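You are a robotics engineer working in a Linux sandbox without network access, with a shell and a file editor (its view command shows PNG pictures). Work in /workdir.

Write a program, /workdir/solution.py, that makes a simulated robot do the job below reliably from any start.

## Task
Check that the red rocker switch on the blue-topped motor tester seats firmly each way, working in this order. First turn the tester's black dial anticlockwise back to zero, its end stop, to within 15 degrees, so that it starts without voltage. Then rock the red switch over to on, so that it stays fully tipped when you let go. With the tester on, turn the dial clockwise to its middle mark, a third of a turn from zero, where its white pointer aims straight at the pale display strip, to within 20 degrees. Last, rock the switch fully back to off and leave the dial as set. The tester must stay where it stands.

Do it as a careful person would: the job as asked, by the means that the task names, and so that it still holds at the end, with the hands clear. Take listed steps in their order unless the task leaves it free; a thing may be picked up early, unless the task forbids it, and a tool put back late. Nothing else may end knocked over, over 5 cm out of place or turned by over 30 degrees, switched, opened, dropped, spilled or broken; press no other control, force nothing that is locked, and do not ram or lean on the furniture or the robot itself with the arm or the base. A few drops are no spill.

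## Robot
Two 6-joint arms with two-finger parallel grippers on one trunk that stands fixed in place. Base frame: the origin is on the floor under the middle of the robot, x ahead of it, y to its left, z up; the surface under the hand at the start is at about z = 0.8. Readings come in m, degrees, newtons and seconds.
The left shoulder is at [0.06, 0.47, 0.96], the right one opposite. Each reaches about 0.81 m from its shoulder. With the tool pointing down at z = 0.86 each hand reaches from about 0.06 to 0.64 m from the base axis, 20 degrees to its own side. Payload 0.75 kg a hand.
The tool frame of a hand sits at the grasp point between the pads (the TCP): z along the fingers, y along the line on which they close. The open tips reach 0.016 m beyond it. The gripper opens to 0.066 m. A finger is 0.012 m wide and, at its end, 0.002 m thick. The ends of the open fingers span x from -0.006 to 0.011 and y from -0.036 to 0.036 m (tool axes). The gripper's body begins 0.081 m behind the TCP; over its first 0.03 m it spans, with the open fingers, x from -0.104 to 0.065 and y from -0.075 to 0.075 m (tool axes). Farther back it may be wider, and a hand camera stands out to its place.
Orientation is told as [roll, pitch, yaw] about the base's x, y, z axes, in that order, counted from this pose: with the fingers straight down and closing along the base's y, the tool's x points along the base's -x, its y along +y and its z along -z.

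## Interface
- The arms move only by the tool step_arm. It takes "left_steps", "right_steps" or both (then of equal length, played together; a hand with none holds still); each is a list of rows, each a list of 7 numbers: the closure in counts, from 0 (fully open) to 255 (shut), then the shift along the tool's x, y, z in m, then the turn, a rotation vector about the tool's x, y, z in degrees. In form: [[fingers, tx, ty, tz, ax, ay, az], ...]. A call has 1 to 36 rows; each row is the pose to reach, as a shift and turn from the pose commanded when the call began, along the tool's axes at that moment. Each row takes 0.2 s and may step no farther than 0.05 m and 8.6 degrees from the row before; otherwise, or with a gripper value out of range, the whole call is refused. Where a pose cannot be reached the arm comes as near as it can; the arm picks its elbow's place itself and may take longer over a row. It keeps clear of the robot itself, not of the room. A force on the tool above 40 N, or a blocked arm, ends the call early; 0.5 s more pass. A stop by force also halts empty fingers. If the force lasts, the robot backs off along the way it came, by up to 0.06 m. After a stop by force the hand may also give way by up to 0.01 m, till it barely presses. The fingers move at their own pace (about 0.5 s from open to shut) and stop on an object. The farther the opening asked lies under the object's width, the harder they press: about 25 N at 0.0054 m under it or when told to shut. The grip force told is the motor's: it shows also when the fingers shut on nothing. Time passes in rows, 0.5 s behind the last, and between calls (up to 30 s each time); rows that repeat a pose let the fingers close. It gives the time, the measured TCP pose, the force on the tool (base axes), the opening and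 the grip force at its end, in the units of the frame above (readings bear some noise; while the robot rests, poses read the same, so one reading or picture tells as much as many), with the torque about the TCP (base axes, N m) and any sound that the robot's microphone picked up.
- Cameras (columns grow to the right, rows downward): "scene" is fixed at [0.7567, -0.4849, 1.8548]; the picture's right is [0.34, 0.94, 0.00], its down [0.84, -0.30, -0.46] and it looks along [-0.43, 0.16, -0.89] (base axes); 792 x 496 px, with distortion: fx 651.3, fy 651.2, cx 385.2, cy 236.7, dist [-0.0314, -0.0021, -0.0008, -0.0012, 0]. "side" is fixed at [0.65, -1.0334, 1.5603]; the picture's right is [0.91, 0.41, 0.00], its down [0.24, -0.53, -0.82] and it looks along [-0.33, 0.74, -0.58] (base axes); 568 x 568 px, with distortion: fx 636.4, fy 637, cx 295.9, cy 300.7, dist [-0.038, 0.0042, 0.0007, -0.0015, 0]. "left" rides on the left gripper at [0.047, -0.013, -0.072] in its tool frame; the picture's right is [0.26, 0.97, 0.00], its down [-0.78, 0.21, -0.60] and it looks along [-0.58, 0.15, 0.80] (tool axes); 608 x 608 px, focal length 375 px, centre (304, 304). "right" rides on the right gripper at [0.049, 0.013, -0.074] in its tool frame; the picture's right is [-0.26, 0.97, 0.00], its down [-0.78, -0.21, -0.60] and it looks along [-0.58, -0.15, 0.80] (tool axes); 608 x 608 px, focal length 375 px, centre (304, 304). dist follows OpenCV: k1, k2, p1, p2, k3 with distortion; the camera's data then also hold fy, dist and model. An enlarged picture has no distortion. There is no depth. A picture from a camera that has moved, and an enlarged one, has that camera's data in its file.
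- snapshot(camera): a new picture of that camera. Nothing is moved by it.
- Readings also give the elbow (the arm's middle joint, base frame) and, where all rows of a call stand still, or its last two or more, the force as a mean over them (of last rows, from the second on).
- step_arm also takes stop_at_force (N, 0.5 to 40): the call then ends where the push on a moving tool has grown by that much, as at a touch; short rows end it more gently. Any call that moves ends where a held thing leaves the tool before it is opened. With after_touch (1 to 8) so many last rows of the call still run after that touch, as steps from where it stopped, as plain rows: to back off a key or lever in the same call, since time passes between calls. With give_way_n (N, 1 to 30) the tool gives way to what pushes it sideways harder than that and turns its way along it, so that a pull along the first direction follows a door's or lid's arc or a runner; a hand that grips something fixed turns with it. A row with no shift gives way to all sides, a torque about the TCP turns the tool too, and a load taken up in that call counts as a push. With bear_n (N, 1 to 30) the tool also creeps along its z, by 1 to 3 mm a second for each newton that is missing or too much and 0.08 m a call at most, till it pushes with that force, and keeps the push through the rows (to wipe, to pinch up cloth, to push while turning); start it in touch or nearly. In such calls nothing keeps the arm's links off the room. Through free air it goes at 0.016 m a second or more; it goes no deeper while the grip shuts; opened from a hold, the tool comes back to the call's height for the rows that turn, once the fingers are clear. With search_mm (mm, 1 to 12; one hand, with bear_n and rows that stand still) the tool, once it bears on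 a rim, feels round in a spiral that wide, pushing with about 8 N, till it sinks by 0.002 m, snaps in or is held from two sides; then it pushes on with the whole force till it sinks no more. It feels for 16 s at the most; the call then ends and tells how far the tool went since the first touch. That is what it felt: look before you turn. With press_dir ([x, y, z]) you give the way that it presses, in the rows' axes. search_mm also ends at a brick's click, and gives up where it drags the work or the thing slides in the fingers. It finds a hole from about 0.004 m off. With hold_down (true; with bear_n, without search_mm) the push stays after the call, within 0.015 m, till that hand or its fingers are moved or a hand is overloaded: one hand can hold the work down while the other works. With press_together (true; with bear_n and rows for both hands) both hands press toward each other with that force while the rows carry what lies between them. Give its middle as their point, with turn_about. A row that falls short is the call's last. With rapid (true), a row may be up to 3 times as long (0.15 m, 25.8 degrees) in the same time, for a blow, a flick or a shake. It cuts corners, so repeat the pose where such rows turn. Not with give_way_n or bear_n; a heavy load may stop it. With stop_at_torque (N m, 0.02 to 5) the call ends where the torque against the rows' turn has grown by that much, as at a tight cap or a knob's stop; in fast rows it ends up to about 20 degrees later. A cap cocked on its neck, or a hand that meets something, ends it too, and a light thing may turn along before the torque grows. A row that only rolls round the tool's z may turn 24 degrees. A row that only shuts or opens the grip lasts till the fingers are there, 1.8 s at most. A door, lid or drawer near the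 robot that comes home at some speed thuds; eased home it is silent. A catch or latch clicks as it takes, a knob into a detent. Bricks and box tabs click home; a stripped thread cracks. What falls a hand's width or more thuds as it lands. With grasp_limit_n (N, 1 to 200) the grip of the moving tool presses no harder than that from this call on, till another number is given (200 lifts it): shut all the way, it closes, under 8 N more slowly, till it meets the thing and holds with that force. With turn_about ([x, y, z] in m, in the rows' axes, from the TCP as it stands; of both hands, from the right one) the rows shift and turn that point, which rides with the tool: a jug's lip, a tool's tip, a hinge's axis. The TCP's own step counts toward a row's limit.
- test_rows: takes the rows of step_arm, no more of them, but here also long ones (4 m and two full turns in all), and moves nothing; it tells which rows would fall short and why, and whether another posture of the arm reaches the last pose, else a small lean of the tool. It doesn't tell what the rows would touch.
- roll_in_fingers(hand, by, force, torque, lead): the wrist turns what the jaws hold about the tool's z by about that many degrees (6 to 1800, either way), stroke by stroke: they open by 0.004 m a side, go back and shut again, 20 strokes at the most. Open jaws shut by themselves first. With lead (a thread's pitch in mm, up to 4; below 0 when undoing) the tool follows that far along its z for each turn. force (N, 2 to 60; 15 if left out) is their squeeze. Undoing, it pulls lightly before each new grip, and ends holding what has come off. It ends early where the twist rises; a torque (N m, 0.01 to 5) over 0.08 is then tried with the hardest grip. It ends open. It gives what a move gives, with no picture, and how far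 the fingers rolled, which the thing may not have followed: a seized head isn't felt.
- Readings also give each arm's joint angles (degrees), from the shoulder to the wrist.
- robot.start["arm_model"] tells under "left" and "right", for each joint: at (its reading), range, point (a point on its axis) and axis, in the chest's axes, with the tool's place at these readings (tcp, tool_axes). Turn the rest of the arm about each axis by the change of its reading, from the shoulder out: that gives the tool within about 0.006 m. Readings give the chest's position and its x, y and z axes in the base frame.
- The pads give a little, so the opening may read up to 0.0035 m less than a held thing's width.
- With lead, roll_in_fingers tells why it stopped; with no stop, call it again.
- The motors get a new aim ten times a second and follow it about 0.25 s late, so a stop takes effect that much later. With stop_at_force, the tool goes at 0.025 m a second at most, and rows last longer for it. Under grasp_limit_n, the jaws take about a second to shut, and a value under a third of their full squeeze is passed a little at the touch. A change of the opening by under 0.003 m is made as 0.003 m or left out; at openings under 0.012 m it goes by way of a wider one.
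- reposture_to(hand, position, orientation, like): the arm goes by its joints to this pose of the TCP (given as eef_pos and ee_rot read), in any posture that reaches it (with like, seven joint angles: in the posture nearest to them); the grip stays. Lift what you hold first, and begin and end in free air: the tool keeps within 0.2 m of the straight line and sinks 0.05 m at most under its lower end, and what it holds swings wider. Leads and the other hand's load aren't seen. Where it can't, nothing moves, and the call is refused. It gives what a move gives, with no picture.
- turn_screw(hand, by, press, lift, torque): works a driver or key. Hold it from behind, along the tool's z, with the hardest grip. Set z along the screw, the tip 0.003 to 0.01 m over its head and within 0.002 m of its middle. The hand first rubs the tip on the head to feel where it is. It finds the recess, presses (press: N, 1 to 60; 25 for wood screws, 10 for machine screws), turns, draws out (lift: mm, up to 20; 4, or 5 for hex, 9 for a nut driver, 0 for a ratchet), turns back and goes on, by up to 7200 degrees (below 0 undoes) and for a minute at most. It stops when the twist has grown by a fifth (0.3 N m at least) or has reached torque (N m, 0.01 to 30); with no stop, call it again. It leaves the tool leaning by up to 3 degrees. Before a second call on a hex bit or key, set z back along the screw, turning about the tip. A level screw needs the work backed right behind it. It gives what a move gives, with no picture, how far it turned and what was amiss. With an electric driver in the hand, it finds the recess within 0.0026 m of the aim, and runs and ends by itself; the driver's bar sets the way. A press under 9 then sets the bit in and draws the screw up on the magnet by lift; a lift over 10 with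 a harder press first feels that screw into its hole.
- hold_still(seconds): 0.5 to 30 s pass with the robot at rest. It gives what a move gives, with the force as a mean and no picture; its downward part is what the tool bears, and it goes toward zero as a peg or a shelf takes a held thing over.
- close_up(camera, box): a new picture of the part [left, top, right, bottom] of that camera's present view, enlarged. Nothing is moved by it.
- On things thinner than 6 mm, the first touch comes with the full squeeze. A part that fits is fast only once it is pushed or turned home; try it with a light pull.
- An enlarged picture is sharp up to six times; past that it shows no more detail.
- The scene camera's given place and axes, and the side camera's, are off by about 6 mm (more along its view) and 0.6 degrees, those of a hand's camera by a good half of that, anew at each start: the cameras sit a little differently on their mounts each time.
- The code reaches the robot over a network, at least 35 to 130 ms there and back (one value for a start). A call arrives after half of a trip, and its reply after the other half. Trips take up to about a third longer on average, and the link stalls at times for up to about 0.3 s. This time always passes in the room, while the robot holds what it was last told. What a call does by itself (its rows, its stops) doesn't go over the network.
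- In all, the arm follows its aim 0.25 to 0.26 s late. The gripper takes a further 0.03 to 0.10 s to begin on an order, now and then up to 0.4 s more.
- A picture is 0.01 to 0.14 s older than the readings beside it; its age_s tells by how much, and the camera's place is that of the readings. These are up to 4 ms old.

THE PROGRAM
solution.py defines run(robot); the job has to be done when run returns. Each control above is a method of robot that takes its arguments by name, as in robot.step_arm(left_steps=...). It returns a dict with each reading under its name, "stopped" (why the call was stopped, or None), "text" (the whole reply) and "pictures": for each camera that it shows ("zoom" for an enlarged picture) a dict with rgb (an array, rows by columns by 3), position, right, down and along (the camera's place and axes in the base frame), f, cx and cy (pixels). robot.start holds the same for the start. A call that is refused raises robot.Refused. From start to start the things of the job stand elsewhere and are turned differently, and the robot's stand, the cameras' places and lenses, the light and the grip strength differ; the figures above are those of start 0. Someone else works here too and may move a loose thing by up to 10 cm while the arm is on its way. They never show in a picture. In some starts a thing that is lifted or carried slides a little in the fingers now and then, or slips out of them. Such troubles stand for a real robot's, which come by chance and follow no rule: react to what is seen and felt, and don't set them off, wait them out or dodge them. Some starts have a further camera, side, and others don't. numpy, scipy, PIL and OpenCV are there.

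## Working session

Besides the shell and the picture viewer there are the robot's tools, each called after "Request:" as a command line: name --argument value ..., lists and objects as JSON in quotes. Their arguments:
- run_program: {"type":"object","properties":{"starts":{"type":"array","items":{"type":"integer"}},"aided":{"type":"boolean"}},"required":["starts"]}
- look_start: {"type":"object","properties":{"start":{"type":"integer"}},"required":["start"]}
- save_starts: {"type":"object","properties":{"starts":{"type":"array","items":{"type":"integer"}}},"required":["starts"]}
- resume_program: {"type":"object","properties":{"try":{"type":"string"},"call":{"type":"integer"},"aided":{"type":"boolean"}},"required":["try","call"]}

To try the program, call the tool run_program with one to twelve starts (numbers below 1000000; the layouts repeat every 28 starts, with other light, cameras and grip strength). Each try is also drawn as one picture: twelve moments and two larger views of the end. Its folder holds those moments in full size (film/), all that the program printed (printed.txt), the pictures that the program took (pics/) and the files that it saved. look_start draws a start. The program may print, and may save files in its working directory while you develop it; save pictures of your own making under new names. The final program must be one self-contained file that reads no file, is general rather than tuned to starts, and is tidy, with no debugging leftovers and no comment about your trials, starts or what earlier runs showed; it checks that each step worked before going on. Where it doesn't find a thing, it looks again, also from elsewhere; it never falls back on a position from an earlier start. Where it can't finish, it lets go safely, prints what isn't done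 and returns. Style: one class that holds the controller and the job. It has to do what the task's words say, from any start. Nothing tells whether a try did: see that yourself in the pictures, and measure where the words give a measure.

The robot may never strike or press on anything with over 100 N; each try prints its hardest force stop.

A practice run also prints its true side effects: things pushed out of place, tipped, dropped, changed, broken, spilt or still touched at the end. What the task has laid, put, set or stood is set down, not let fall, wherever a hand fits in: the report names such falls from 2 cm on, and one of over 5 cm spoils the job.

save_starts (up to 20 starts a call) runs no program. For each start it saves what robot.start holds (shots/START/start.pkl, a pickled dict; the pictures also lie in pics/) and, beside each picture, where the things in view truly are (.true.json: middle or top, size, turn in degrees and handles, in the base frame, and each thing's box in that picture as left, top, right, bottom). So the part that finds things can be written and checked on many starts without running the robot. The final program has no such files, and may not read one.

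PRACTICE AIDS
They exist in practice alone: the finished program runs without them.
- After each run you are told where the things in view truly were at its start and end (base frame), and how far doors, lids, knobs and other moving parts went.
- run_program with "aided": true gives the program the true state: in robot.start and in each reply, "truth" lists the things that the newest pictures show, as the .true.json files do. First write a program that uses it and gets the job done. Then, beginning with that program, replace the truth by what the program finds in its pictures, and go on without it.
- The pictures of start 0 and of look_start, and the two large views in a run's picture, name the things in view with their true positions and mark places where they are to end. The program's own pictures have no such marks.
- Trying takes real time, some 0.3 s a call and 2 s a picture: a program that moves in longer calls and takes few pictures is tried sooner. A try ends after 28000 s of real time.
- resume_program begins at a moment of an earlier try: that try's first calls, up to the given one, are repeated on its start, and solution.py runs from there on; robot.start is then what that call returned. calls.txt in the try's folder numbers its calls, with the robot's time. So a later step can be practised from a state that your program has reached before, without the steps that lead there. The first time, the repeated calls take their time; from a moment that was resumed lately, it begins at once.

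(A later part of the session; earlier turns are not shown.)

Request:
run_program --starts '[1008,1009,1010,1011,1012,1013,1014,1015,1016,1017,1018,1019]'

```text
start 1008: the program ran to its end; ended at 162 s after 107 calls; force stops 0; side effects: none; picture: runs/023_start1008/film.png
truly, at the start (base frame, m): volts dial middle [0.609, -0.115, 0.861], turned to 60.0 degrees (shut 0.0, open 240.0); tester power switch middle [0.604, -0.059, 0.855], turned to -12.0 degrees (shut -12.0, open 12.0); left bench drawer middle [0.41, -0.109, 0.691], slid to 0.0 (shut 0.0, open 0.33); motor tester middle [0.63, -0.12, 0.829], turned -90.0 degrees
truly, at the end (base frame, m): volts dial middle [0.608, -0.115, 0.861], turned to 114.7 degrees (shut 0.0, open 240.0); tester power switch middle [0.604, -0.059, 0.855], turned to -12.0 degrees (shut -12.0, open 12.0); left bench drawer middle [0.41, -0.109, 0.691], slid to 0.0 (shut 0.0, open 0.33); motor tester middle [0.63, -0.12, 0.829], turned -90.0 degrees
truly, parts that move: volts dial turns from 0 (shut) to 240 (open) degrees: 60 at the start, -0 to 114.7 on the way, 114.7 at the end; tester power switch turns from -12 (shut) to 12 (open) degrees: -12 at the start, -12 to 12 on the way, -12 at the end; left bench drawer slides from 0 (shut) to 330 (open) mm: 0 at the start, 0 to 0 on the way, 0 at the end
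Done: switched on and off, dial at its middle mark.

start 1009: the program ran to its end; ended at 158 s after 106 calls; force stops 0; side effects: none; picture: runs/023_start1009/film.png
truly, at the start (base frame, m): volts dial middle [0.608, -0.115, 0.861], turned to 60.0 degrees (shut 0.0, open 240.0); tester power switch middle [0.604, -0.059, 0.855], turned to -12.0 degrees (shut -12.0, open 12.0); left bench drawer middle [0.41, -0.109, 0.691], slid to 0.0 (shut 0.0, open 0.33); motor tester middle [0.63, -0.12, 0.829], turned -90.0 degrees
truly, at the end (base frame, m): volts dial middle [0.608, -0.115, 0.861], turned to 114.6 degrees (shut 0.0, open 240.0); tester power switch middle [0.604, -0.059, 0.855], turned to -12.0 degrees (shut -12.0, open 12.0); left bench drawer middle [0.41, -0.109, 0.691], slid to 0.0 (shut 0.0, open 0.33); motor tester middle [0.63, -0.12, 0.829], turned -90.0 degrees
truly, parts that move: volts dial turns from 0 (shut) to 240 (open) degrees: 60 at the start, -0 to 114.6 on the way, 114.6 at the end; tester power switch turns from -12 (shut) to 12 (open) degrees: -12 at the start, -12 to 12 on the way, -12 at the end; left bench drawer slides from 0 (shut) to 330 (open) mm: 0 at the start, 0 to 0 on the way, 0 at the end
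Done: switched on and off, dial at its middle mark.

start 1010: the program ran to its end; ended at 185 s after 128 calls; force stops 0; side effects: none; picture: runs/023_start1010/film.png
truly, at the start (base frame, m): volts dial middle [0.609, -0.115, 0.861], turned to 60.0 degrees (shut 0.0, open 240.0); tester power switch middle [0.604, -0.059, 0.855], turned to -12.0 degrees (shut -12.0, open 12.0); motor tester middle [0.63, -0.12, 0.829], turned -90.0 degrees; left bench drawer middle [0.41, -0.109, 0.691], slid to 0.0 (shut 0.0, open 0.33); motor lead plug middle [0.599, -0.425, 0.806], turned 90.0 degrees; star screwdriver middle [0.535, -0.566, 0.813], turned 0.0 degrees
truly, at the end (base frame, m): volts dial middle [0.608, -0.115, 0.861], turned to 120.2 degrees (shut 0.0, open 240.0); tester power switch middle [0.604, -0.059, 0.855], turned to -12.0 degrees (shut -12.0, open 12.0); motor tester middle [0.63, -0.12, 0.829], turned -90.0 degrees; left bench drawer middle [0.41, -0.109, 0.691], slid to 0.0 (shut 0.0, open 0.33); motor lead plug middle [0.599, -0.425, 0.806], turned 90.0 degrees; star screwdriver middle [0.535, -0.566, 0.813], turned 0.0 degrees
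truly, parts that move: volts dial turns from 0 (shut) to 240 (open) degrees: 60 at the start, -0 to 120.2 on the way, 120.2 at the end; tester power switch turns from -12 (shut) to 12 (open) degrees: -12 at the start, -12 to 12 on the way, -12 at the end; left bench drawer slides from 0 (shut) to 330 (open) mm: 0 at the start, 0 to 0 on the way, 0 at the end; motor pulley turns from 0 (shut) to 360 (open) degrees: -0 at the start, -0 to -0 on the way, -0 at the end
Done: switched on and off, dial at its middle mark.

start 1011: the program ran to its end; ended at 155 s after 102 calls; force stops 0; side effects: none; picture: runs/023_start1011/film.png
truly, at the start (base frame, m): volts dial middle [0.609, -0.115, 0.861], turned to 60.0 degrees (shut 0.0, open 240.0); tester power switch middle [0.604, -0.059, 0.855], turned to -12.0 degrees (shut -12.0, open 12.0); left bench drawer middle [0.41, -0.109, 0.691], slid to 0.0 (shut 0.0, open 0.33); motor tester middle [0.63, -0.12, 0.829], turned -90.0 degrees
truly, at the end (base frame, m): volts dial middle [0.608, -0.115, 0.861], turned to 120.5 degrees (shut 0.0, open 240.0); tester power switch middle [0.604, -0.059, 0.855], turned to -12.0 degrees (shut -12.0, open 12.0); left bench drawer middle [0.41, -0.109, 0.691], slid to 0.0 (shut 0.0, open 0.33); motor tester middle [0.63, -0.12, 0.829], turned -90.0 degrees
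truly, parts that move: volts dial turns from 0 (shut) to 240 (open) degrees: 60 at the start, -0 to 120.5 on the way, 120.5 at the end; tester power switch turns from -12 (shut) to 12 (open) degrees: -12 at the start, -12 to 12 on the way, -12 at the end; left bench drawer slides from 0 (shut) to 330 (open) mm: 0 at the start, 0 to 0 on the way, 0 at the end; motor pulley turns from 0 (shut) to 360 (open) degrees: -0 at the start, -0 to -0 on the way, -0 at the end
Done: switched on and off, dial at its middle mark.

start 1012: the program ran to its end; ended at 161 s after 114 calls; force stops 0; side effects: none; picture: runs/023_start1012/film.png
truly, at the start (base frame, m): volts dial middle [0.609, -0.115, 0.861], turned to 60.0 degrees (shut 0.0, open 240.0); tester power switch middle [0.604, -0.059, 0.855], turned to -12.0 degrees (shut -12.0, open 12.0); left bench drawer middle [0.41, -0.109, 0.691], slid to 0.0 (shut 0.0, open 0.33); motor tester middle [0.63, -0.12, 0.829], turned -90.0 degrees
truly, at the end (base frame, m): volts dial middle [0.608, -0.115, 0.861], turned to 116.4 degrees (shut 0.0, open 240.0); tester power switch middle [0.604, -0.059, 0.855], turned to -11.9 degrees (shut -12.0, open 12.0); left bench drawer middle [0.41, -0.109, 0.691], slid to 0.0 (shut 0.0, open 0.33); motor tester middle [0.63, -0.12, 0.829], turned -90.0 degrees
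truly, parts that move: volts dial turns from 0 (shut) to 240 (open) degrees: 60 at the start, -0 to 116.4 on the way, 116.4 at the end; tester power switch turns from -12 (shut) to 12 (open) degrees: -12 at the start, -12 to 12 on the way, -11.9 at the end; left bench drawer slides from 0 (shut) to 330 (open) mm: 0 at the start, 0 to 0 on the way, 0 at the end
Done: switched on and off, dial at its middle mark.

start 1013: the program ran to its end; ended at 160 s after 108 calls; force stops 0; side effects: none; picture: runs/023_start1013/film.png
truly, at the start (base frame, m): volts dial middle [0.609, -0.115, 0.861], turned to 60.0 degrees (shut 0.0, open 240.0); tester power switch middle [0.604, -0.059, 0.855], turned to -12.0 degrees (shut -12.0, open 12.0); blue rag middle [0.372, -0.852, 0.803], its own corners [[0.262, -0.736, 0.803], [0.273, -0.972, 0.803], [0.474, -0.965, 0.803], [0.463, -0.729, 0.803]], 100% lying open; foam swab middle [0.545, -0.842, 0.806], turned -87.0 degrees; star screwdriver middle [0.535, -0.566, 0.813], turned 0.0 degrees; cover screw middle [0.625, -0.718, 0.807], turned -135.0 degrees
truly, at the end (base frame, m): volts dial middle [0.608, -0.115, 0.861], turned to 119.4 degrees (shut 0.0, open 240.0); tester power switch middle [0.604, -0.059, 0.855], turned to -12.0 degrees (shut -12.0, open 12.0); blue rag middle [0.372, -0.852, 0.803], its own corners [[0.262, -0.736, 0.803], [0.273, -0.972, 0.803], [0.474, -0.965, 0.803], [0.463, -0.729, 0.803]], 100% lying open; foam swab middle [0.545, -0.842, 0.806], turned -87.0 degrees; star screwdriver middle [0.535, -0.566, 0.813], turned 0.0 degrees; cover screw middle [0.625, -0.718, 0.807], turned -135.0 degrees; felt oiler middle [0.528, -1.005, 0.807], turned -87.0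 degrees; steel parts dish middle [0.635, -0.715, 0.813], turned -90.0 degrees
truly, parts that move: volts dial turns from 0 (shut) to 240 (open) degrees: 60 at the start, -0 to 119.4 on the way, 119.4 at the end; tester power switch turns from -12 (shut) to 12 (open) degrees: -12 at the start, -12 to 12 on the way, -12 at the end
Done: switched on and off, dial at its middle mark.

start 1014: the program ran to its end; ended at 153 s after 106 calls; force stops 0; side effects: none; picture: runs/023_start1014/film.png
truly, at the start (base frame, m): volts dial middle [0.609, -0.115, 0.861], turned to 60.0 degrees (shut 0.0, open 240.0); tester power switch middle [0.604, -0.059, 0.855], turned to -12.0 degrees (shut -12.0, open 12.0); motor tester middle [0.63, -0.12, 0.829], turned -90.0 degrees; motor lead plug middle [0.599, -0.425, 0.806], turned 90.0 degrees; star screwdriver middle [0.535, -0.566, 0.813], turned 0.0 degrees
truly, at the end (base frame, m): volts dial middle [0.608, -0.115, 0.861], turned to 115.7 degrees (shut 0.0, open 240.0); tester power switch middle [0.604, -0.059, 0.855], turned to -12.0 degrees (shut -12.0, open 12.0); motor tester middle [0.63, -0.12, 0.829], turned -90.0 degrees; motor lead plug middle [0.599, -0.425, 0.806], turned 90.0 degrees; star screwdriver middle [0.535, -0.566, 0.813], turned 0.0 degrees
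truly, parts that move: volts dial turns from 0 (shut) to 240 (open) degrees: 60 at the start, -0 to 115.7 on the way, 115.7 at the end; tester power switch turns from -12 (shut) to 12 (open) degrees: -12 at the start, -12 to 12 on the way, -12 at the end
Done: switched on and off, dial at its middle mark.

start 1015: the program ran to its end; ended at 219 s after 152 calls; force stops 0; side effects: none; picture: runs/023_start1015/film.png
truly, at the start (base frame, m): volts dial middle [0.609, -0.065, 0.861], turned to 60.0 degrees (shut 0.0, open 240.0); tester power switch middle [0.604, -0.009, 0.855], turned to -12.0 degrees (shut -12.0, open 12.0); left bench drawer middle [0.41, -0.059, 0.691], slid to 0.0 (shut 0.0, open 0.33)
truly, at the end (base frame, m): volts dial middle [0.608, -0.065, 0.861], turned to 117.3 degrees (shut 0.0, open 240.0); tester power switch middle [0.604, -0.009, 0.855], turned to -12.0 degrees (shut -12.0, open 12.0); left bench drawer middle [0.41, -0.059, 0.691], slid to 0.0 (shut 0.0, open 0.33); motor tester middle [0.63, -0.07, 0.829], turned -90.0 degrees
truly, parts that move: volts dial turns from 0 (shut) to 240 (open) degrees: 60 at the start, -0 to 117.3 on the way, 117.3 at the end; tester power switch turns from -12 (shut) to 12 (open) degrees: -12 at the start, -12 to 12 on the way, -12 at the end; left bench drawer slides from 0 (shut) to 330 (open) mm: 0 at the start, 0 to 0 on the way, 0 at the end
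Done: switched on and off, dial at its middle mark.

start 1016: the program ran to its end; ended at 173 s after 126 calls; force stops 0; side effects: none; picture: runs/023_start1016/film.png
truly, at the start (base frame, m): volts dial middle [0.608, -0.065, 0.861], turned to 60.0 degrees (shut 0.0, open 240.0); tester power switch middle [0.604, -0.009, 0.855], turned to -12.0 degrees (shut -12.0, open 12.0)
truly, at the end (base frame, m): volts dial middle [0.608, -0.065, 0.861], turned to 116.3 degrees (shut 0.0, open 240.0); tester power switch middle [0.604, -0.009, 0.855], turned to -12.0 degrees (shut -12.0, open 12.0); left bench drawer middle [0.41, -0.059, 0.691], slid to 0.0 (shut 0.0, open 0.33)
truly, parts that move: volts dial turns from 0 (shut) to 240 (open) degrees: 60 at the start, -0 to 116.3 on the way, 116.3 at the end; tester power switch turns from -12 (shut) to 12 (open) degrees: -12 at the start, -12 to 12 on the way, -12 at the end; left bench drawer slides from 0 (shut) to 330 (open) mm: 0 at the start, 0 to 0 on the way, 0 at the end; motor pulley turns from 0 (shut) to 360 (open) degrees: -0 at the start, -0 to -0 on the way, -0 at the end
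Done: switched on and off, dial at its middle mark.

start 1017: the program ran to its end; ended at 162 s after 113 calls; force stops 0; side effects: none; picture: runs/023_start1017/film.png
truly, at the start (base frame, m): volts dial middle [0.608, -0.115, 0.861], turned to 60.0 degrees (shut 0.0, open 240.0); tester power switch middle [0.604, -0.059, 0.855], turned to -12.0 degrees (shut -12.0, open 12.0); blue rag middle [0.372, -0.852, 0.803], its own corners [[0.261, -0.736, 0.803], [0.273, -0.972, 0.803], [0.474, -0.965, 0.803], [0.463, -0.729, 0.803]], 100% lying open; foam swab middle [0.545, -0.842, 0.806], turned -87.0 degrees; star screwdriver middle [0.535, -0.566, 0.813], turned 0.0 degrees; cover screw middle [0.625, -0.718, 0.807], turned -135.0 degrees; felt oiler middle [0.528, -1.005, 0.807], turned -87.0 degrees; steel parts dish middle [0.635, -0.715, 0.813], turned -90.0 degrees; cover screw middle [0.645, -0.734, 0.807], turned 100.0 degrees; cover screw middle [0.644, -0.693, 0.807], turned -130.0 degrees; sponge middle [0.4, -1.094, 0.816]; right bench drawer middle [0.409, -0.951, 0.691], slid to 0.0 (shut 0.0, open 0.33)
truly, at the end (base frame, m): volts dial middle [0.608, -0.115, 0.861], turned to 119.8 degrees (shut 0.0, open 240.0); tester power switch middle [0.604, -0.059, 0.855], turned to -12.0 degrees (shut -12.0, open 12.0); blue rag middle [0.372, -0.852, 0.803], its own corners [[0.261, -0.736, 0.803], [0.273, -0.972, 0.803], [0.474, -0.965, 0.803], [0.463, -0.729, 0.803]], 100% lying open; foam swab middle [0.545, -0.842, 0.806], turned -87.0 degrees; star screwdriver middle [0.535, -0.566, 0.813], turned 0.0 degrees; cover screw middle [0.625, -0.718, 0.807], turned -135.0 degrees; felt oiler middle [0.528, -1.005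, 0.807], turned -87.0 degrees; steel parts dish middle [0.635, -0.715, 0.813], turned -90.0 degrees; cover screw middle [0.645, -0.734, 0.807], turned 100.0 degrees; sponge middle [0.4, -1.094, 0.816]; cover screw middle [0.644, -0.693, 0.807], turned -130.0 degrees; right bench drawer middle [0.409, -0.951, 0.691], slid to 0.0 (shut 0.0, open 0.33)
truly, parts that move: volts dial turns from 0 (shut) to 240 (open) degrees: 60 at the start, -0 to 119.8 on the way, 119.8 at the end; tester power switch turns from -12 (shut) to 12 (open) degrees: -12 at the start, -12 to 12 on the way, -12 at the end; right bench drawer slides from 0 (shut) to 330 (open) mm: 0 at the start, 0 to 0 on the way, 0 at the end; left bench drawer slides from 0 (shut) to 330 (open) mm: 0 at the start, 0 to 0 on the way, 0 at the end; motor pulley turns from 0 (shut) to 360 (open) degrees: -0 at the start, -0 to -0 on the way, -0 at the end
Done: switched on and off, dial at its middle mark.

start 1018: the program ran to its end; ended at 201 s after 137 calls; force stops 0; side effects: none; picture: runs/023_start1018/film.png
truly, at the start (base frame, m): volts dial middle [0.608, -0.065, 0.861], turned to 60.0 degrees (shut 0.0, open 240.0); tester power switch middle [0.604, -0.009, 0.855], turned to -12.0 degrees (shut -12.0, open 12.0); left bench drawer middle [0.41, -0.059, 0.691], slid to 0.0 (shut 0.0, open 0.33); motor tester middle [0.63, -0.07, 0.829], turned -90.0 degrees; motor lead plug middle [0.599, -0.375, 0.806], turned 90.0 degrees
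truly, at the end (base frame, m): volts dial middle [0.608, -0.065, 0.861], turned to 118.8 degrees (shut 0.0, open 240.0); tester power switch middle [0.604, -0.009, 0.855], turned to -12.0 degrees (shut -12.0, open 12.0); left bench drawer middle [0.41, -0.059, 0.691], slid to 0.0 (shut 0.0, open 0.33); motor tester middle [0.63, -0.07, 0.829], turned -90.0 degrees; motor lead plug middle [0.599, -0.375, 0.806], turned 90.0 degrees
truly, parts that move: volts dial turns from 0 (shut) to 240 (open) degrees: 60 at the start, -0 to 118.8 on the way, 118.8 at the end; tester power switch turns from -12 (shut) to 12 (open) degrees: -12 at the start, -12 to 12 on the way, -12 at the end; left bench drawer slides from 0 (shut) to 330 (open) mm: 0 at the start, 0 to 0 on the way, 0 at the end; motor pulley turns from 0 (shut) to 360 (open) degrees: -0 at the start, -0 to -0 on the way, -0 at the end
Done: switched on and off, dial at its middle mark.

start 1019: the program ran to its end; ended at 178 s after 126 calls; force stops 0; side effects: none; picture: runs/023_start1019/film.png
truly, at the start (base frame, m): volts dial middle [0.608, -0.115, 0.861], turned to 60.0 degrees (shut 0.0, open 240.0); tester power switch middle [0.604, -0.059, 0.855], turned to -12.0 degrees (shut -12.0, open 12.0); blue rag middle [0.372, -0.852, 0.803], its own corners [[0.261, -0.736, 0.803], [0.273, -0.972, 0.803], [0.474, -0.965, 0.803], [0.463, -0.729, 0.803]], 100% lying open; foam swab middle [0.545, -0.842, 0.806], turned -87.0 degrees; star screwdriver middle [0.535, -0.566, 0.813], turned 0.0 degrees; cover screw middle [0.625, -0.718, 0.807], turned -135.0 degrees; felt oiler middle [0.528, -1.005, 0.807], turned -87.0 degrees; steel parts dish middle [0.635, -0.715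, 0.813], turned -90.0 degrees; cover screw middle [0.645, -0.734, 0.807], turned 100.0 degrees; cover screw middle [0.644, -0.693, 0.807], turned -130.0 degrees; right bench drawer middle [0.409, -0.951, 0.691], slid to 0.0 (shut 0.0, open 0.33)
truly, at the end (base frame, m): volts dial middle [0.608, -0.115, 0.861], turned to 119.4 degrees (shut 0.0, open 240.0); tester power switch middle [0.604, -0.059, 0.855], turned to -12.0 degrees (shut -12.0, open 12.0); blue rag middle [0.372, -0.852, 0.803], its own corners [[0.261, -0.736, 0.803], [0.273, -0.972, 0.803], [0.474, -0.965, 0.803], [0.463, -0.729, 0.803]], 100% lying open; foam swab middle [0.545, -0.842, 0.806], turned -87.0 degrees; star screwdriver middle [0.535, -0.566, 0.813], turned 0.0 degrees; cover screw middle [0.625, -0.718, 0.807], turned -135.0 degrees; felt oiler middle [0.528, -1.005, 0.807], turned -87.0 degrees; steel parts dish middle [0.635, -0.715, 0.813], turned -90.0 degrees; cover screw middle [0.645, -0.734, 0.807], turned 100.0 degrees; cover screw middle [0.644, -0.693, 0.807], turned -130.0 degrees; right bench drawer middle [0.409, -0.951, 0.691], slid to 0.0 (shut 0.0, open 0.33)
truly, parts that move: volts dial turns from 0 (shut) to 240 (open) degrees: 60 at the start, -0 to 119.4 on the way, 119.4 at the end; tester power switch turns from -12 (shut) to 12 (open) degrees: -12 at the start, -12 to 12 on the way, -12 at the end; right bench drawer slides from 0 (shut) to 330 (open) mm: 0 at the start, 0 to 0 on the way, 0 at the end; motor pulley turns from 0 (shut) to 360 (open) degrees: -0 at the start, -0 to -0 on the way, -0 at the end
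Done: switched on and off, dial at its middle mark.
```

Request:
run_program --starts '[1020,1021,1022,1023,1024,1025,1026,1027]'

```text
start 1020: the program ran to its end; ended at 176 s after 122 calls; force stops 0; side effects: none; picture: runs/024_start1020/film.png
truly, at the start (base frame, m): volts dial middle [0.609, -0.115, 0.861], turned to 60.0 degrees (shut 0.0, open 240.0); tester power switch middle [0.604, -0.059, 0.855], turned to -12.0 degrees (shut -12.0, open 12.0); left bench drawer middle [0.41, -0.109, 0.691], slid to 0.0 (shut 0.0, open 0.33); motor tester middle [0.63, -0.12, 0.829], turned -90.0 degrees
truly, at the end (base frame, m): volts dial middle [0.608, -0.115, 0.861], turned to 116.0 degrees (shut 0.0, open 240.0); tester power switch middle [0.604, -0.059, 0.855], turned to -12.0 degrees (shut -12.0, open 12.0); left bench drawer middle [0.41, -0.109, 0.691], slid to 0.0 (shut 0.0, open 0.33); motor tester middle [0.63, -0.12, 0.829], turned -90.0 degrees
truly, parts that move: volts dial turns from 0 (shut) to 240 (open) degrees: 60 at the start, -0 to 123.5 on the way, 116 at the end; tester power switch turns from -12 (shut) to 12 (open) degrees: -12 at the start, -12 to 12 on the way, -12 at the end; left bench drawer slides from 0 (shut) to 330 (open) mm: 0 at the start, 0 to 0 on the way, 0 at the end
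Done: switched on and off, dial at its middle mark.

start 1021: the program ran to its end; ended at 170 s after 115 calls; force stops 0; side effects: none; picture: runs/024_start1021/film.png
truly, at the start (base frame, m): volts dial middle [0.608, -0.115, 0.861], turned to 60.0 degrees (shut 0.0, open 240.0); tester power switch middle [0.604, -0.059, 0.855], turned to -12.0 degrees (shut -12.0, open 12.0); left bench drawer middle [0.41, -0.109, 0.691], slid to 0.0 (shut 0.0, open 0.33); motor tester middle [0.63, -0.12, 0.829], turned -90.0 degrees
truly, at the end (base frame, m): volts dial middle [0.608, -0.115, 0.861], turned to 120.9 degrees (shut 0.0, open 240.0); tester power switch middle [0.604, -0.059, 0.855], turned to -12.0 degrees (shut -12.0, open 12.0); left bench drawer middle [0.41, -0.109, 0.691], slid to 0.0 (shut 0.0, open 0.33); motor tester middle [0.63, -0.12, 0.829], turned -90.0 degrees
truly, parts that move: volts dial turns from 0 (shut) to 240 (open) degrees: 60 at the start, -0 to 120.9 on the way, 120.9 at the end; tester power switch turns from -12 (shut) to 12 (open) degrees: -12 at the start, -12 to 12 on the way, -12 at the end; left bench drawer slides from 0 (shut) to 330 (open) mm: 0 at the start, 0 to 0 on the way, 0 at the end
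Done: switched on and off, dial at its middle mark.

start 1022: the program ran to its end; ended at 174 s after 110 calls; force stops 0; side effects: none; picture: runs/024_start1022/film.png
truly, at the start (base frame, m): volts dial middle [0.558, -0.065, 0.861], turned to 60.0 degrees (shut 0.0, open 240.0); tester power switch middle [0.554, -0.009, 0.855], turned to -12.0 degrees (shut -12.0, open 12.0); left bench drawer middle [0.36, -0.059, 0.691], slid to 0.0 (shut 0.0, open 0.33); motor tester middle [0.58, -0.07, 0.829], turned -90.0 degrees
truly, at the end (base frame, m): volts dial middle [0.558, -0.065, 0.861], turned to 121.3 degrees (shut 0.0, open 240.0); tester power switch middle [0.554, -0.009, 0.855], turned to -12.0 degrees (shut -12.0, open 12.0); left bench drawer middle [0.36, -0.059, 0.691], slid to 0.0 (shut 0.0, open 0.33); motor tester middle [0.58, -0.07, 0.829], turned -90.0 degrees
truly, parts that move: volts dial turns from 0 (shut) to 240 (open) degrees: 60 at the start, -0 to 121.3 on the way, 121.3 at the end; tester power switch turns from -12 (shut) to 12 (open) degrees: -12 at the start, -12 to 12 on the way, -12 at the end; left bench drawer slides from 0 (shut) to 330 (open) mm: 0 at the start, 0 to 0 on the way, 0 at the end
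Done: switched on and off, dial at its middle mark.

start 1023: the program ran to its end; ended at 184 s after 125 calls; force stops 0; side effects: none; picture: runs/024_start1023/film.png
truly, at the start (base frame, m): volts dial middle [0.609, -0.115, 0.861], turned to 60.0 degrees (shut 0.0, open 240.0); tester power switch middle [0.604, -0.059, 0.855], turned to -12.0 degrees (shut -12.0, open 12.0); motor tester middle [0.63, -0.12, 0.829], turned -90.0 degrees; motor lead plug middle [0.599, -0.425, 0.806], turned 90.0 degrees; star screwdriver middle [0.535, -0.566, 0.813], turned 0.0 degrees
truly, at the end (base frame, m): volts dial middle [0.609, -0.115, 0.861], turned to 119.2 degrees (shut 0.0, open 240.0); tester power switch middle [0.604, -0.059, 0.855], turned to -12.0 degrees (shut -12.0, open 12.0); motor tester middle [0.63, -0.12, 0.829], turned -90.0 degrees; motor lead plug middle [0.599, -0.425, 0.806], turned 90.0 degrees; star screwdriver middle [0.535, -0.566, 0.813], turned 0.0 degrees
truly, parts that move: volts dial turns from 0 (shut) to 240 (open) degrees: 60 at the start, -0 to 119.2 on the way, 119.2 at the end; tester power switch turns from -12 (shut) to 12 (open) degrees: -12 at the start, -12 to 12 on the way, -12 at the end
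Done: switched on and off, dial at its middle mark.

start 1024: the program ran to its end; ended at 170 s after 112 calls; force stops 0; side effects: none; picture: runs/024_start1024/film.png
truly, at the start (base frame, m): volts dial middle [0.558, -0.065, 0.861], turned to 60.0 degrees (shut 0.0, open 240.0); tester power switch middle [0.554, -0.009, 0.855], turned to -12.0 degrees (shut -12.0, open 12.0); motor tester middle [0.58, -0.07, 0.829], turned -90.0 degrees; left bench drawer middle [0.36, -0.059, 0.691], slid to 0.0 (shut 0.0, open 0.33)
truly, at the end (base frame, m): volts dial middle [0.558, -0.065, 0.861], turned to 123.3 degrees (shut 0.0, open 240.0); tester power switch middle [0.554, -0.009, 0.855], turned to -12.0 degrees (shut -12.0, open 12.0); left bench drawer middle [0.36, -0.059, 0.691], slid to 0.0 (shut 0.0, open 0.33); motor tester middle [0.58, -0.07, 0.829], turned -90.0 degrees
truly, parts that move: volts dial turns from 0 (shut) to 240 (open) degrees: 60 at the start, -0 to 123.3 on the way, 123.3 at the end; tester power switch turns from -12 (shut) to 12 (open) degrees: -12 at the start, -12 to 12 on the way, -12 at the end; left bench drawer slides from 0 (shut) to 330 (open) mm: 0 at the start, 0 to 0 on the way, 0 at the end
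Done: switched on and off, dial at its middle mark.

start 1025: the program ran to its end; ended at 164 s after 110 calls; force stops 0; side effects: none; picture: runs/024_start1025/film.png
truly, at the start (base frame, m): volts dial middle [0.608, -0.115, 0.861], turned to 60.0 degrees (shut 0.0, open 240.0); tester power switch middle [0.604, -0.059, 0.855], turned to -12.0 degrees (shut -12.0, open 12.0); left bench drawer middle [0.41, -0.109, 0.691], slid to 0.0 (shut 0.0, open 0.33)
truly, at the end (base frame, m): volts dial middle [0.608, -0.115, 0.861], turned to 116.2 degrees (shut 0.0, open 240.0); tester power switch middle [0.604, -0.059, 0.855], turned to -12.0 degrees (shut -12.0, open 12.0); left bench drawer middle [0.41, -0.109, 0.691], slid to 0.0 (shut 0.0, open 0.33); motor tester middle [0.63, -0.12, 0.829], turned -90.0 degrees
truly, parts that move: volts dial turns from 0 (shut) to 240 (open) degrees: 60 at the start, -0 to 116.2 on the way, 116.2 at the end; tester power switch turns from -12 (shut) to 12 (open) degrees: -12 at the start, -12 to 12 on the way, -12 at the end; left bench drawer slides from 0 (shut) to 330 (open) mm: 0 at the start, 0 to 0 on the way, 0 at the end; motor pulley turns from 0 (shut) to 360 (open) degrees: -0 at the start, -0 to -0 on the way, -0 at the end
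Done: switched on and off, dial at its middle mark.

start 1026: the program ran to its end; ended at 191 s after 124 calls; force stops 0; side effects: none; picture: runs/024_start1026/film.png
truly, at the start (base frame, m): volts dial middle [0.608, -0.115, 0.861], turned to 60.0 degrees (shut 0.0, open 240.0); tester power switch middle [0.604, -0.059, 0.855], turned to -12.0 degrees (shut -12.0, open 12.0); blue rag middle [0.372, -0.852, 0.803], its own corners [[0.261, -0.736, 0.803], [0.273, -0.972, 0.803], [0.474, -0.965, 0.803], [0.463, -0.729, 0.803]], 100% lying open; foam swab middle [0.545, -0.842, 0.806], turned -87.0 degrees; star screwdriver middle [0.535, -0.566, 0.813], turned 0.0 degrees; cover screw middle [0.625, -0.718, 0.807], turned -135.0 degrees; steel parts dish middle [0.635, -0.715, 0.813], turned -90.0 degrees; felt oiler middle [0.528, -1.005, 0.807], turned -87.0 degrees; cover screw middle [0.645, -0.734, 0.807], turned 100.0 degrees; cover screw middle [0.644, -0.693, 0.807], turned -130.0 degrees; right bench drawer middle [0.409, -0.951, 0.691], slid to 0.0 (shut 0.0, open 0.33)
truly, at the end (base frame, m): volts dial middle [0.608, -0.115, 0.861], turned to 116.4 degrees (shut 0.0, open 240.0); tester power switch middle [0.604, -0.059, 0.855], turned to -11.8 degrees (shut -12.0, open 12.0); blue rag middle [0.372, -0.852, 0.803], its own corners [[0.261, -0.736, 0.803], [0.273, -0.972, 0.803], [0.474, -0.965, 0.803], [0.463, -0.729, 0.803]], 100% lying open; foam swab middle [0.545, -0.842, 0.806], turned -87.0 degrees; star screwdriver middle [0.535, -0.566, 0.813], turned 0.0 degrees; cover screw middle [0.625, -0.718, 0.807], turned -135.0 degrees; steel parts dish middle [0.635, -0.715, 0.813], turned -90.0 degrees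; felt oiler middle [0.528, -1.005, 0.807], turned -87.0 degrees; cover screw middle [0.645, -0.734, 0.807], turned 100.0 degrees; cover screw middle [0.644, -0.693, 0.807], turned -130.0 degrees; right bench drawer middle [0.409, -0.951, 0.691], slid to 0.0 (shut 0.0, open 0.33); middle bench drawer middle [0.409, -0.53, 0.691], slid to 0.0 (shut 0.0, open 0.33)
truly, parts that move: volts dial turns from 0 (shut) to 240 (open) degrees: 60 at the start, -0 to 116.4 on the way, 116.4 at the end; tester power switch turns from -12 (shut) to 12 (open) degrees: -12 at the start, -12 to 12 on the way, -11.8 at the end; right bench drawer slides from 0 (shut) to 330 (open) mm: 0 at the start, 0 to 0 on the way, 0 at the end; left bench drawer slides from 0 (shut) to 330 (open) mm: 0 at the start, 0 to 0 on the way, 0 at the end; motor pulley turns from 0 (shut) to 360 (open) degrees: -0 at the start, -0 to -0 on the way, -0 at the end; middle bench drawer slides from 0 (shut) to 330 (open) mm: 0 at the start, 0 to 0 on the way, 0 at the end
Done: switched on and off, dial at its middle mark.

start 1027: the program ran to its end; ended at 183 s after 129 calls; force stops 0; side effects: none; picture: runs/024_start1027/film.png
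truly, at the start (base frame, m): volts dial middle [0.608, -0.065, 0.861], turned to 60.0 degrees (shut 0.0, open 240.0); tester power switch middle [0.604, -0.009, 0.855], turned to -12.0 degrees (shut -12.0, open 12.0); left bench drawer middle [0.41, -0.059, 0.691], slid to 0.0 (shut 0.0, open 0.33); motor tester middle [0.63, -0.07, 0.829], turned -90.0 degrees
truly, at the end (base frame, m): volts dial middle [0.608, -0.065, 0.861], turned to 116.8 degrees (shut 0.0, open 240.0); tester power switch middle [0.604, -0.009, 0.855], turned to -12.0 degrees (shut -12.0, open 12.0); left bench drawer middle [0.41, -0.059, 0.691], slid to 0.0 (shut 0.0, open 0.33); motor tester middle [0.63, -0.07, 0.829], turned -90.0 degrees
truly, parts that move: volts dial turns from 0 (shut) to 240 (open) degrees: 60 at the start, -0 to 116.8 on the way, 116.8 at the end; tester power switch turns from -12 (shut) to 12 (open) degrees: -12 at the start, -12 to 12 on the way, -12 at the end; left bench drawer slides from 0 (shut) to 330 (open) mm: 0 at the start, 0 to 0 on the way, 0 at the end
Done: switched on and off, dial at its middle mark.
```

Request:
run_program --starts '[1028,1029,1030,1031,1032,1033,1034,1035]'

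```text
start 1028: the program ran to its end; ended at 206 s after 142 calls; force stops 0; side effects: none; picture: runs/025_start1028/film.png
truly, at the start (base frame, m): volts dial middle [0.609, -0.065, 0.861], turned to 60.0 degrees (shut 0.0, open 240.0); tester power switch middle [0.604, -0.009, 0.855], turned to -12.0 degrees (shut -12.0, open 12.0); left bench drawer middle [0.41, -0.059, 0.691], slid to 0.0 (shut 0.0, open 0.33); motor tester middle [0.63, -0.07, 0.829], turned -90.0 degrees
truly, at the end (base frame, m): volts dial middle [0.608, -0.065, 0.861], turned to 114.8 degrees (shut 0.0, open 240.0); tester power switch middle [0.604, -0.009, 0.855], turned to -12.0 degrees (shut -12.0, open 12.0); left bench drawer middle [0.41, -0.059, 0.691], slid to 0.0 (shut 0.0, open 0.33); motor tester middle [0.63, -0.07, 0.829], turned -90.0 degrees; motor lead plug middle [0.599, -0.375, 0.806], turned 90.0 degrees
truly, parts that move: volts dial turns from 0 (shut) to 240 (open) degrees: 60 at the start, -0 to 114.8 on the way, 114.8 at the end; tester power switch turns from -12 (shut) to 12 (open) degrees: -12 at the start, -12 to 12 on the way, -12 at the end; left bench drawer slides from 0 (shut) to 330 (open) mm: 0 at the start, 0 to 0 on the way, 0 at the end; motor pulley turns from 0 (shut) to 360 (open) degrees: -0 at the start, -0 to -0 on the way, -0 at the end
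Done: switched on and off, dial at its middle mark.

start 1029: the program ran to its end; ended at 159 s after 108 calls; force stops 0; side effects: none; picture: runs/025_start1029/film.png
truly, at the start (base frame, m): volts dial middle [0.608, -0.115, 0.861], turned to 60.0 degrees (shut 0.0, open 240.0); tester power switch middle [0.604, -0.059, 0.855], turned to -12.0 degrees (shut -12.0, open 12.0); blue rag middle [0.372, -0.852, 0.803], its own corners [[0.261, -0.736, 0.803], [0.273, -0.972, 0.803], [0.474, -0.965, 0.803], [0.463, -0.729, 0.803]], 100% lying open; foam swab middle [0.545, -0.842, 0.806], turned -87.0 degrees; star screwdriver middle [0.535, -0.566, 0.813], turned 0.0 degrees; cover screw middle [0.625, -0.718, 0.807], turned -135.0 degrees; felt oiler middle [0.528, -1.005, 0.807], turned -87.0 degrees; steel parts dish middle [0.635, -0.715, 0.813], turned -90.0 degrees; cover screw middle [0.645, -0.734, 0.807], turned 100.0 degrees; cover screw middle [0.644, -0.693, 0.807], turned -130.0 degrees; right bench drawer middle [0.409, -0.951, 0.691], slid to 0.0 (shut 0.0, open 0.33)
truly, at the end (base frame, m): volts dial middle [0.608, -0.115, 0.861], turned to 114.5 degrees (shut 0.0, open 240.0); tester power switch middle [0.604, -0.059, 0.855], turned to -12.0 degrees (shut -12.0, open 12.0); blue rag middle [0.372, -0.852, 0.803], its own corners [[0.261, -0.736, 0.803], [0.273, -0.972, 0.803], [0.474, -0.965, 0.803], [0.463, -0.729, 0.803]], 100% lying open; foam swab middle [0.545, -0.842, 0.806], turned -87.0 degrees; star screwdriver middle [0.535, -0.566, 0.813], turned 0.0 degrees; cover screw middle [0.625, -0.718, 0.807], turned -135.0 degrees; felt oiler middle [0.528, -1.005, 0.807], turned -87.0 degrees; steel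 parts dish middle [0.635, -0.715, 0.813], turned -90.0 degrees; cover screw middle [0.645, -0.734, 0.807], turned 100.0 degrees; cover screw middle [0.644, -0.693, 0.807], turned -130.0 degrees; right bench drawer middle [0.409, -0.951, 0.691], slid to 0.0 (shut 0.0, open 0.33)
truly, parts that move: volts dial turns from 0 (shut) to 240 (open) degrees: 60 at the start, -0 to 114.5 on the way, 114.5 at the end; tester power switch turns from -12 (shut) to 12 (open) degrees: -12 at the start, -12 to 12 on the way, -12 at the end; right bench drawer slides from 0 (shut) to 330 (open) mm: 0 at the start, 0 to 0 on the way, 0 at the end; motor pulley turns from 0 (shut) to 360 (open) degrees: -0 at the start, -0 to -0 on the way, -0 at the end
Done: switched on and off, dial at its middle mark.

start 1030: the program ran to its end; ended at 165 s after 112 calls; force stops 0; side effects: none; picture: runs/025_start1030/film.png
truly, at the start (base frame, m): volts dial middle [0.609, -0.115, 0.861], turned to 60.0 degrees (shut 0.0, open 240.0); tester power switch middle [0.604, -0.059, 0.855], turned to -12.0 degrees (shut -12.0, open 12.0); left bench drawer middle [0.41, -0.109, 0.691], slid to 0.0 (shut 0.0, open 0.33); motor tester middle [0.63, -0.12, 0.829], turned -90.0 degrees
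truly, at the end (base frame, m): volts dial middle [0.608, -0.115, 0.861], turned to 115.3 degrees (shut 0.0, open 240.0); tester power switch middle [0.604, -0.059, 0.855], turned to -12.0 degrees (shut -12.0, open 12.0); left bench drawer middle [0.41, -0.109, 0.691], slid to 0.0 (shut 0.0, open 0.33); motor tester middle [0.63, -0.12, 0.829], turned -90.0 degrees
truly, parts that move: volts dial turns from 0 (shut) to 240 (open) degrees: 60 at the start, -0 to 115.3 on the way, 115.3 at the end; tester power switch turns from -12 (shut) to 12 (open) degrees: -12 at the start, -12 to 12 on the way, -12 at the end; left bench drawer slides from 0 (shut) to 330 (open) mm: 0 at the start, 0 to 0 on the way, 0 at the end
Done: switched on and off, dial at its middle mark.

start 1031: the program ran to its end; ended at 164 s after 109 calls; force stops 0; side effects: none; picture: runs/025_start1031/film.png
truly, at the start (base frame, m): volts dial middle [0.559, -0.065, 0.861], turned to 60.0 degrees (shut 0.0, open 240.0); tester power switch middle [0.554, -0.009, 0.855], turned to -12.0 degrees (shut -12.0, open 12.0); blue rag middle [0.322, -0.802, 0.803], its own corners [[0.212, -0.686, 0.803], [0.223, -0.922, 0.803], [0.424, -0.915, 0.803], [0.413, -0.679, 0.803]], 100% lying open; foam swab middle [0.495, -0.792, 0.806], turned -87.0 degrees; cover screw middle [0.575, -0.668, 0.807], turned -135.0 degrees; felt oiler middle [0.478, -0.955, 0.807], turned -87.0 degrees; steel parts dish middle [0.585, -0.665, 0.813], turned -90.0 degrees; cover screw middle [0.595, -0.684, 0.807], turned 100.0 degrees; cover screw middle [0.594, -0.643, 0.807], turned -130.0 degrees; star screwdriver middle [0.485, -0.516, 0.813], turned 0.0 degrees; motor tester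 middle [0.58, -0.07, 0.829], turned -90.0 degrees; sponge middle [0.281, -1.1, 0.816]
truly, at the end (base frame, m): volts dial middle [0.558, -0.065, 0.861], turned to 119.5 degrees (shut 0.0, open 240.0); tester power switch middle [0.554, -0.009, 0.855], turned to -12.0 degrees (shut -12.0, open 12.0); blue rag middle [0.322, -0.802, 0.803], its own corners [[0.212, -0.686, 0.803], [0.223, -0.922, 0.803], [0.424, -0.915, 0.803], [0.413, -0.679, 0.803]], 100% lying open; foam swab middle [0.495, -0.792, 0.806], turned -87.0 degrees; cover screw middle [0.575, -0.668, 0.807], turned -135.0 degrees; felt oiler middle [0.478, -0.955, 0.807], turned -87.0 degrees; steel parts dish middle [0.585, -0.665, 0.813], turned -90.0 degrees; cover screw middle [0.595, -0.684, 0.807], turned 100.0 degrees; cover screw middle [0.594, -0.643, 0.807], turned -130.0 degrees; star screwdriver middle [0.485, -0.516, 0.813], turned 0.0 degrees; motor tester middle [0.58, -0.07, 0.829], turned -90.0 degrees; sponge middle [0.281, -1.1, 0.816]
truly, parts that move: volts dial turns from 0 (shut) to 240 (open) degrees: 60 at the start, -0 to 119.5 on the way, 119.5 at the end; tester power switch turns from -12 (shut) to 12 (open) degrees: -12 at the start, -12 to 12 on the way, -12 at the end; motor pulley turns from 0 (shut) to 360 (open) degrees: -0 at the start, -0 to -0 on the way, -0 at the end
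Done: switched on and off, dial at its middle mark.

start 1032: the program ran to its end; ended at 178 s after 122 calls; force stops 0; side effects: none; picture: runs/025_start1032/film.png
truly, at the start (base frame, m): volts dial middle [0.608, -0.115, 0.861], turned to 60.0 degrees (shut 0.0, open 240.0); tester power switch middle [0.604, -0.059, 0.855], turned to -12.0 degrees (shut -12.0, open 12.0); left bench drawer middle [0.41, -0.109, 0.691], slid to 0.0 (shut 0.0, open 0.33); motor tester middle [0.63, -0.12, 0.829], turned -90.0 degrees
truly, at the end (base frame, m): volts dial middle [0.608, -0.115, 0.861], turned to 122.0 degrees (shut 0.0, open 240.0); tester power switch middle [0.604, -0.059, 0.855], turned to -12.0 degrees (shut -12.0, open 12.0); left bench drawer middle [0.41, -0.109, 0.691], slid to 0.0 (shut 0.0, open 0.33); motor tester middle [0.63, -0.12, 0.829], turned -90.0 degrees
truly, parts that move: volts dial turns from 0 (shut) to 240 (open) degrees: 60 at the start, -0 to 122 on the way, 122 at the end; tester power switch turns from -12 (shut) to 12 (open) degrees: -12 at the start, -12 to 12 on the way, -12 at the end; left bench drawer slides from 0 (shut) to 330 (open) mm: 0 at the start, 0 to 0 on the way, 0 at the end
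Done: switched on and off, dial at its middle mark.

start 1033: the program ran to its end; ended at 171 s after 116 calls; force stops 0; side effects: none; picture: runs/025_start1033/film.png
truly, at the start (base frame, m): volts dial middle [0.609, -0.115, 0.861], turned to 60.0 degrees (shut 0.0, open 240.0); tester power switch middle [0.604, -0.059, 0.855], turned to -12.0 degrees (shut -12.0, open 12.0); blue rag middle [0.372, -0.852, 0.803], its own corners [[0.262, -0.736, 0.803], [0.273, -0.972, 0.803], [0.474, -0.965, 0.803], [0.463, -0.729, 0.803]], 100% lying open
truly, at the end (base frame, m): volts dial middle [0.608, -0.115, 0.861], turned to 120.2 degrees (shut 0.0, open 240.0); tester power switch middle [0.604, -0.059, 0.855], turned to -12.0 degrees (shut -12.0, open 12.0); blue rag middle [0.372, -0.852, 0.803], its own corners [[0.262, -0.736, 0.803], [0.273, -0.972, 0.803], [0.474, -0.965, 0.803], [0.463, -0.729, 0.803]], 100% lying open; star screwdriver middle [0.535, -0.566, 0.813], turned 0.0 degrees
truly, parts that move: volts dial turns from 0 (shut) to 240 (open) degrees: 60 at the start, -0 to 120.2 on the way, 120.2 at the end; tester power switch turns from -12 (shut) to 12 (open) degrees: -12 at the start, -12 to 12 on the way, -12 at the end; motor pulley turns from 0 (shut) to 360 (open) degrees: -0 at the start, -0 to -0 on the way, -0 at the end
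Done: switched on and off, dial at its middle mark.

start 1034: the program ran to its end; ended at 197 s after 135 calls; force stops 0; side effects: none; picture: runs/025_start1034/film.png
truly, at the start (base frame, m): volts dial middle [0.609, -0.115, 0.861], turned to 60.0 degrees (shut 0.0, open 240.0); tester power switch middle [0.604, -0.059, 0.855], turned to -12.0 degrees (shut -12.0, open 12.0); left bench drawer middle [0.41, -0.109, 0.691], slid to 0.0 (shut 0.0, open 0.33); motor tester middle [0.63, -0.12, 0.829], turned -90.0 degrees
truly, at the end (base frame, m): volts dial middle [0.608, -0.115, 0.861], turned to 119.9 degrees (shut 0.0, open 240.0); tester power switch middle [0.604, -0.059, 0.855], turned to -12.0 degrees (shut -12.0, open 12.0); left bench drawer middle [0.41, -0.109, 0.691], slid to 0.0 (shut 0.0, open 0.33); motor tester middle [0.63, -0.12, 0.829], turned -90.0 degrees
truly, parts that move: volts dial turns from 0 (shut) to 240 (open) degrees: 60 at the start, -0 to 119.9 on the way, 119.9 at the end; tester power switch turns from -12 (shut) to 12 (open) degrees: -12 at the start, -12 to 12 on the way, -12 at the end; left bench drawer slides from 0 (shut) to 330 (open) mm: 0 at the start, 0 to 0 on the way, 0 at the end
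Done: switched on and off, dial at its middle mark.

start 1035: the program ran to its end; ended at 194 s after 135 calls; force stops 0; side effects: none; picture: runs/025_start1035/film.png
truly, at the start (base frame, m): volts dial middle [0.608, -0.065, 0.861], turned to 60.0 degrees (shut 0.0, open 240.0); tester power switch middle [0.604, -0.009, 0.855], turned to -12.0 degrees (shut -12.0, open 12.0); left bench drawer middle [0.41, -0.059, 0.691], slid to 0.0 (shut 0.0, open 0.33); motor tester middle [0.63, -0.07, 0.829], turned -90.0 degrees; motor lead plug middle [0.599, -0.375, 0.806], turned 90.0 degrees
truly, at the end (base frame, m): volts dial middle [0.608, -0.065, 0.861], turned to 116.7 degrees (shut 0.0, open 240.0); tester power switch middle [0.604, -0.009, 0.855], turned to -12.0 degrees (shut -12.0, open 12.0); left bench drawer middle [0.41, -0.059, 0.691], slid to 0.0 (shut 0.0, open 0.33); motor tester middle [0.63, -0.07, 0.829], turned -90.0 degrees; motor lead plug middle [0.599, -0.375, 0.806], turned 90.0 degrees
truly, parts that move: volts dial turns from 0 (shut) to 240 (open) degrees: 60 at the start, -0 to 116.7 on the way, 116.7 at the end; tester power switch turns from -12 (shut) to 12 (open) degrees: -12 at the start, -12 to 12 on the way, -12 at the end; left bench drawer slides from 0 (shut) to 330 (open) mm: 0 at the start, 0 to 0 on the way, 0 at the end; motor pulley turns from 0 (shut) to 360 (open) degrees: -0 at the start, -0 to -0 on the way, -0 at the end
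Done: switched on and off, dial at its middle mark.
```

View /workdir/runs/023_start1015/film.png

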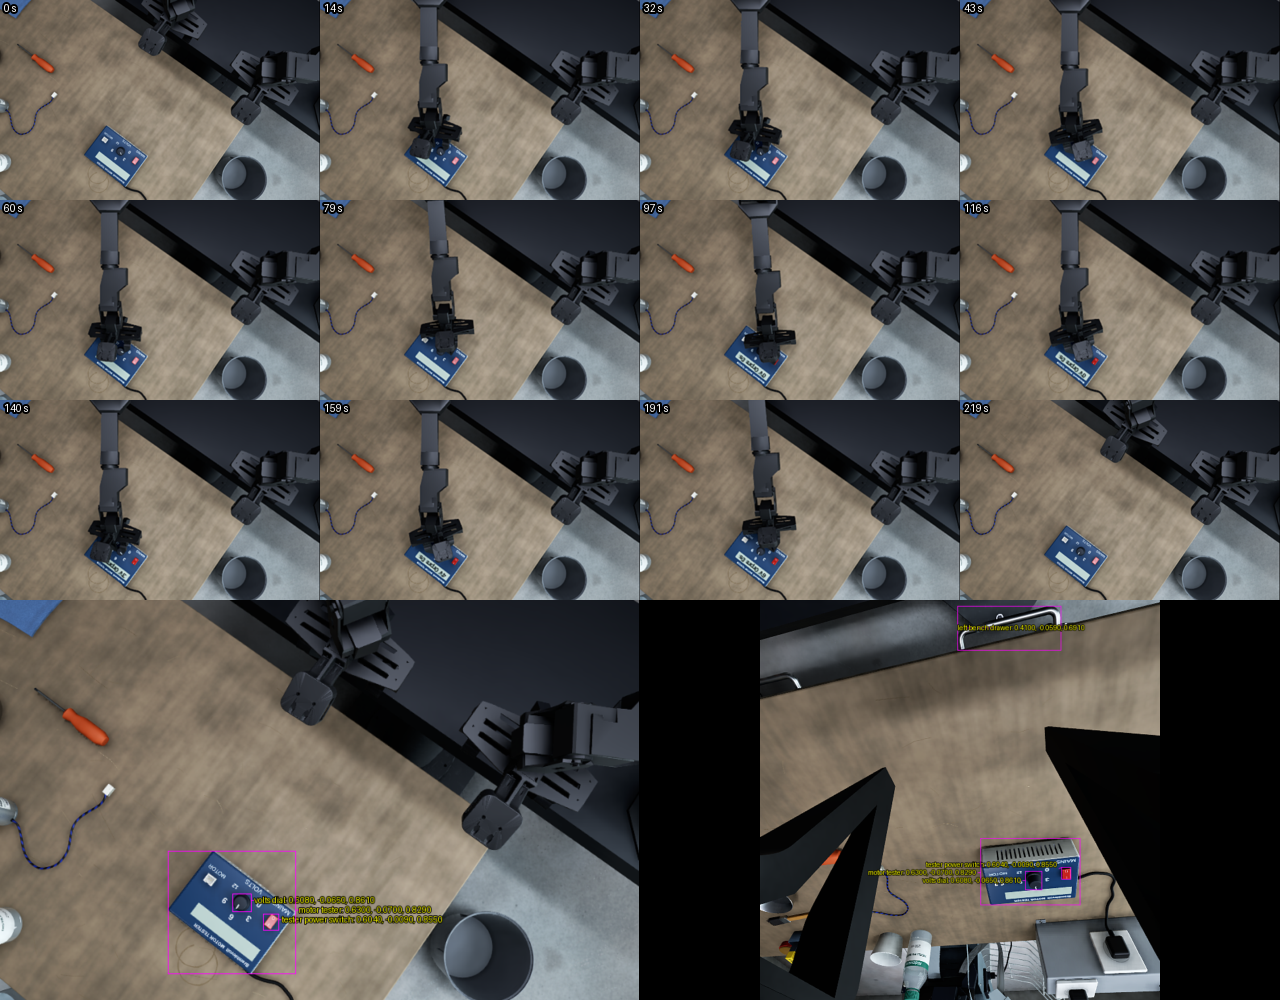

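```bash
cd /workdir && sed -n 30,52p runs/025_start1035/calls.txt | cut -c1-200; ls runs/025_start1035/pics | head -12; cmp solution.py final_v1.py && echo same
```

```text
30 44.6 s step_arm
31 45.8 s step_arm
32 48.4 s step_arm
33 49.4 s step_arm
34 50.6 s step_arm
35 50.7 s snapshot
36 53.2 s step_arm
37 53.2 s snapshot
38 56.4 s step_arm
39 57.6 s step_arm
40 60.0 s step_arm
41 60.1 s snapshot
42 62.3 s step_arm
43 62.4 s snapshot
44 64.6 s step_arm
45 64.7 s snapshot
46 66.1 s step_arm
47 67.1 s step_arm
48 68.1 s step_arm
49 69.1 s step_arm
50 70.0 s step_arm
51 72.0 s step_arm
52 74.2 s step_arm
000_left.json
000_left.png
000_right.json
000_right.png
000_scene.json
000_scene.png
000_side.json
000_side.png
001_scene.json
001_scene.png
002_right.json
002_right.png
same
```

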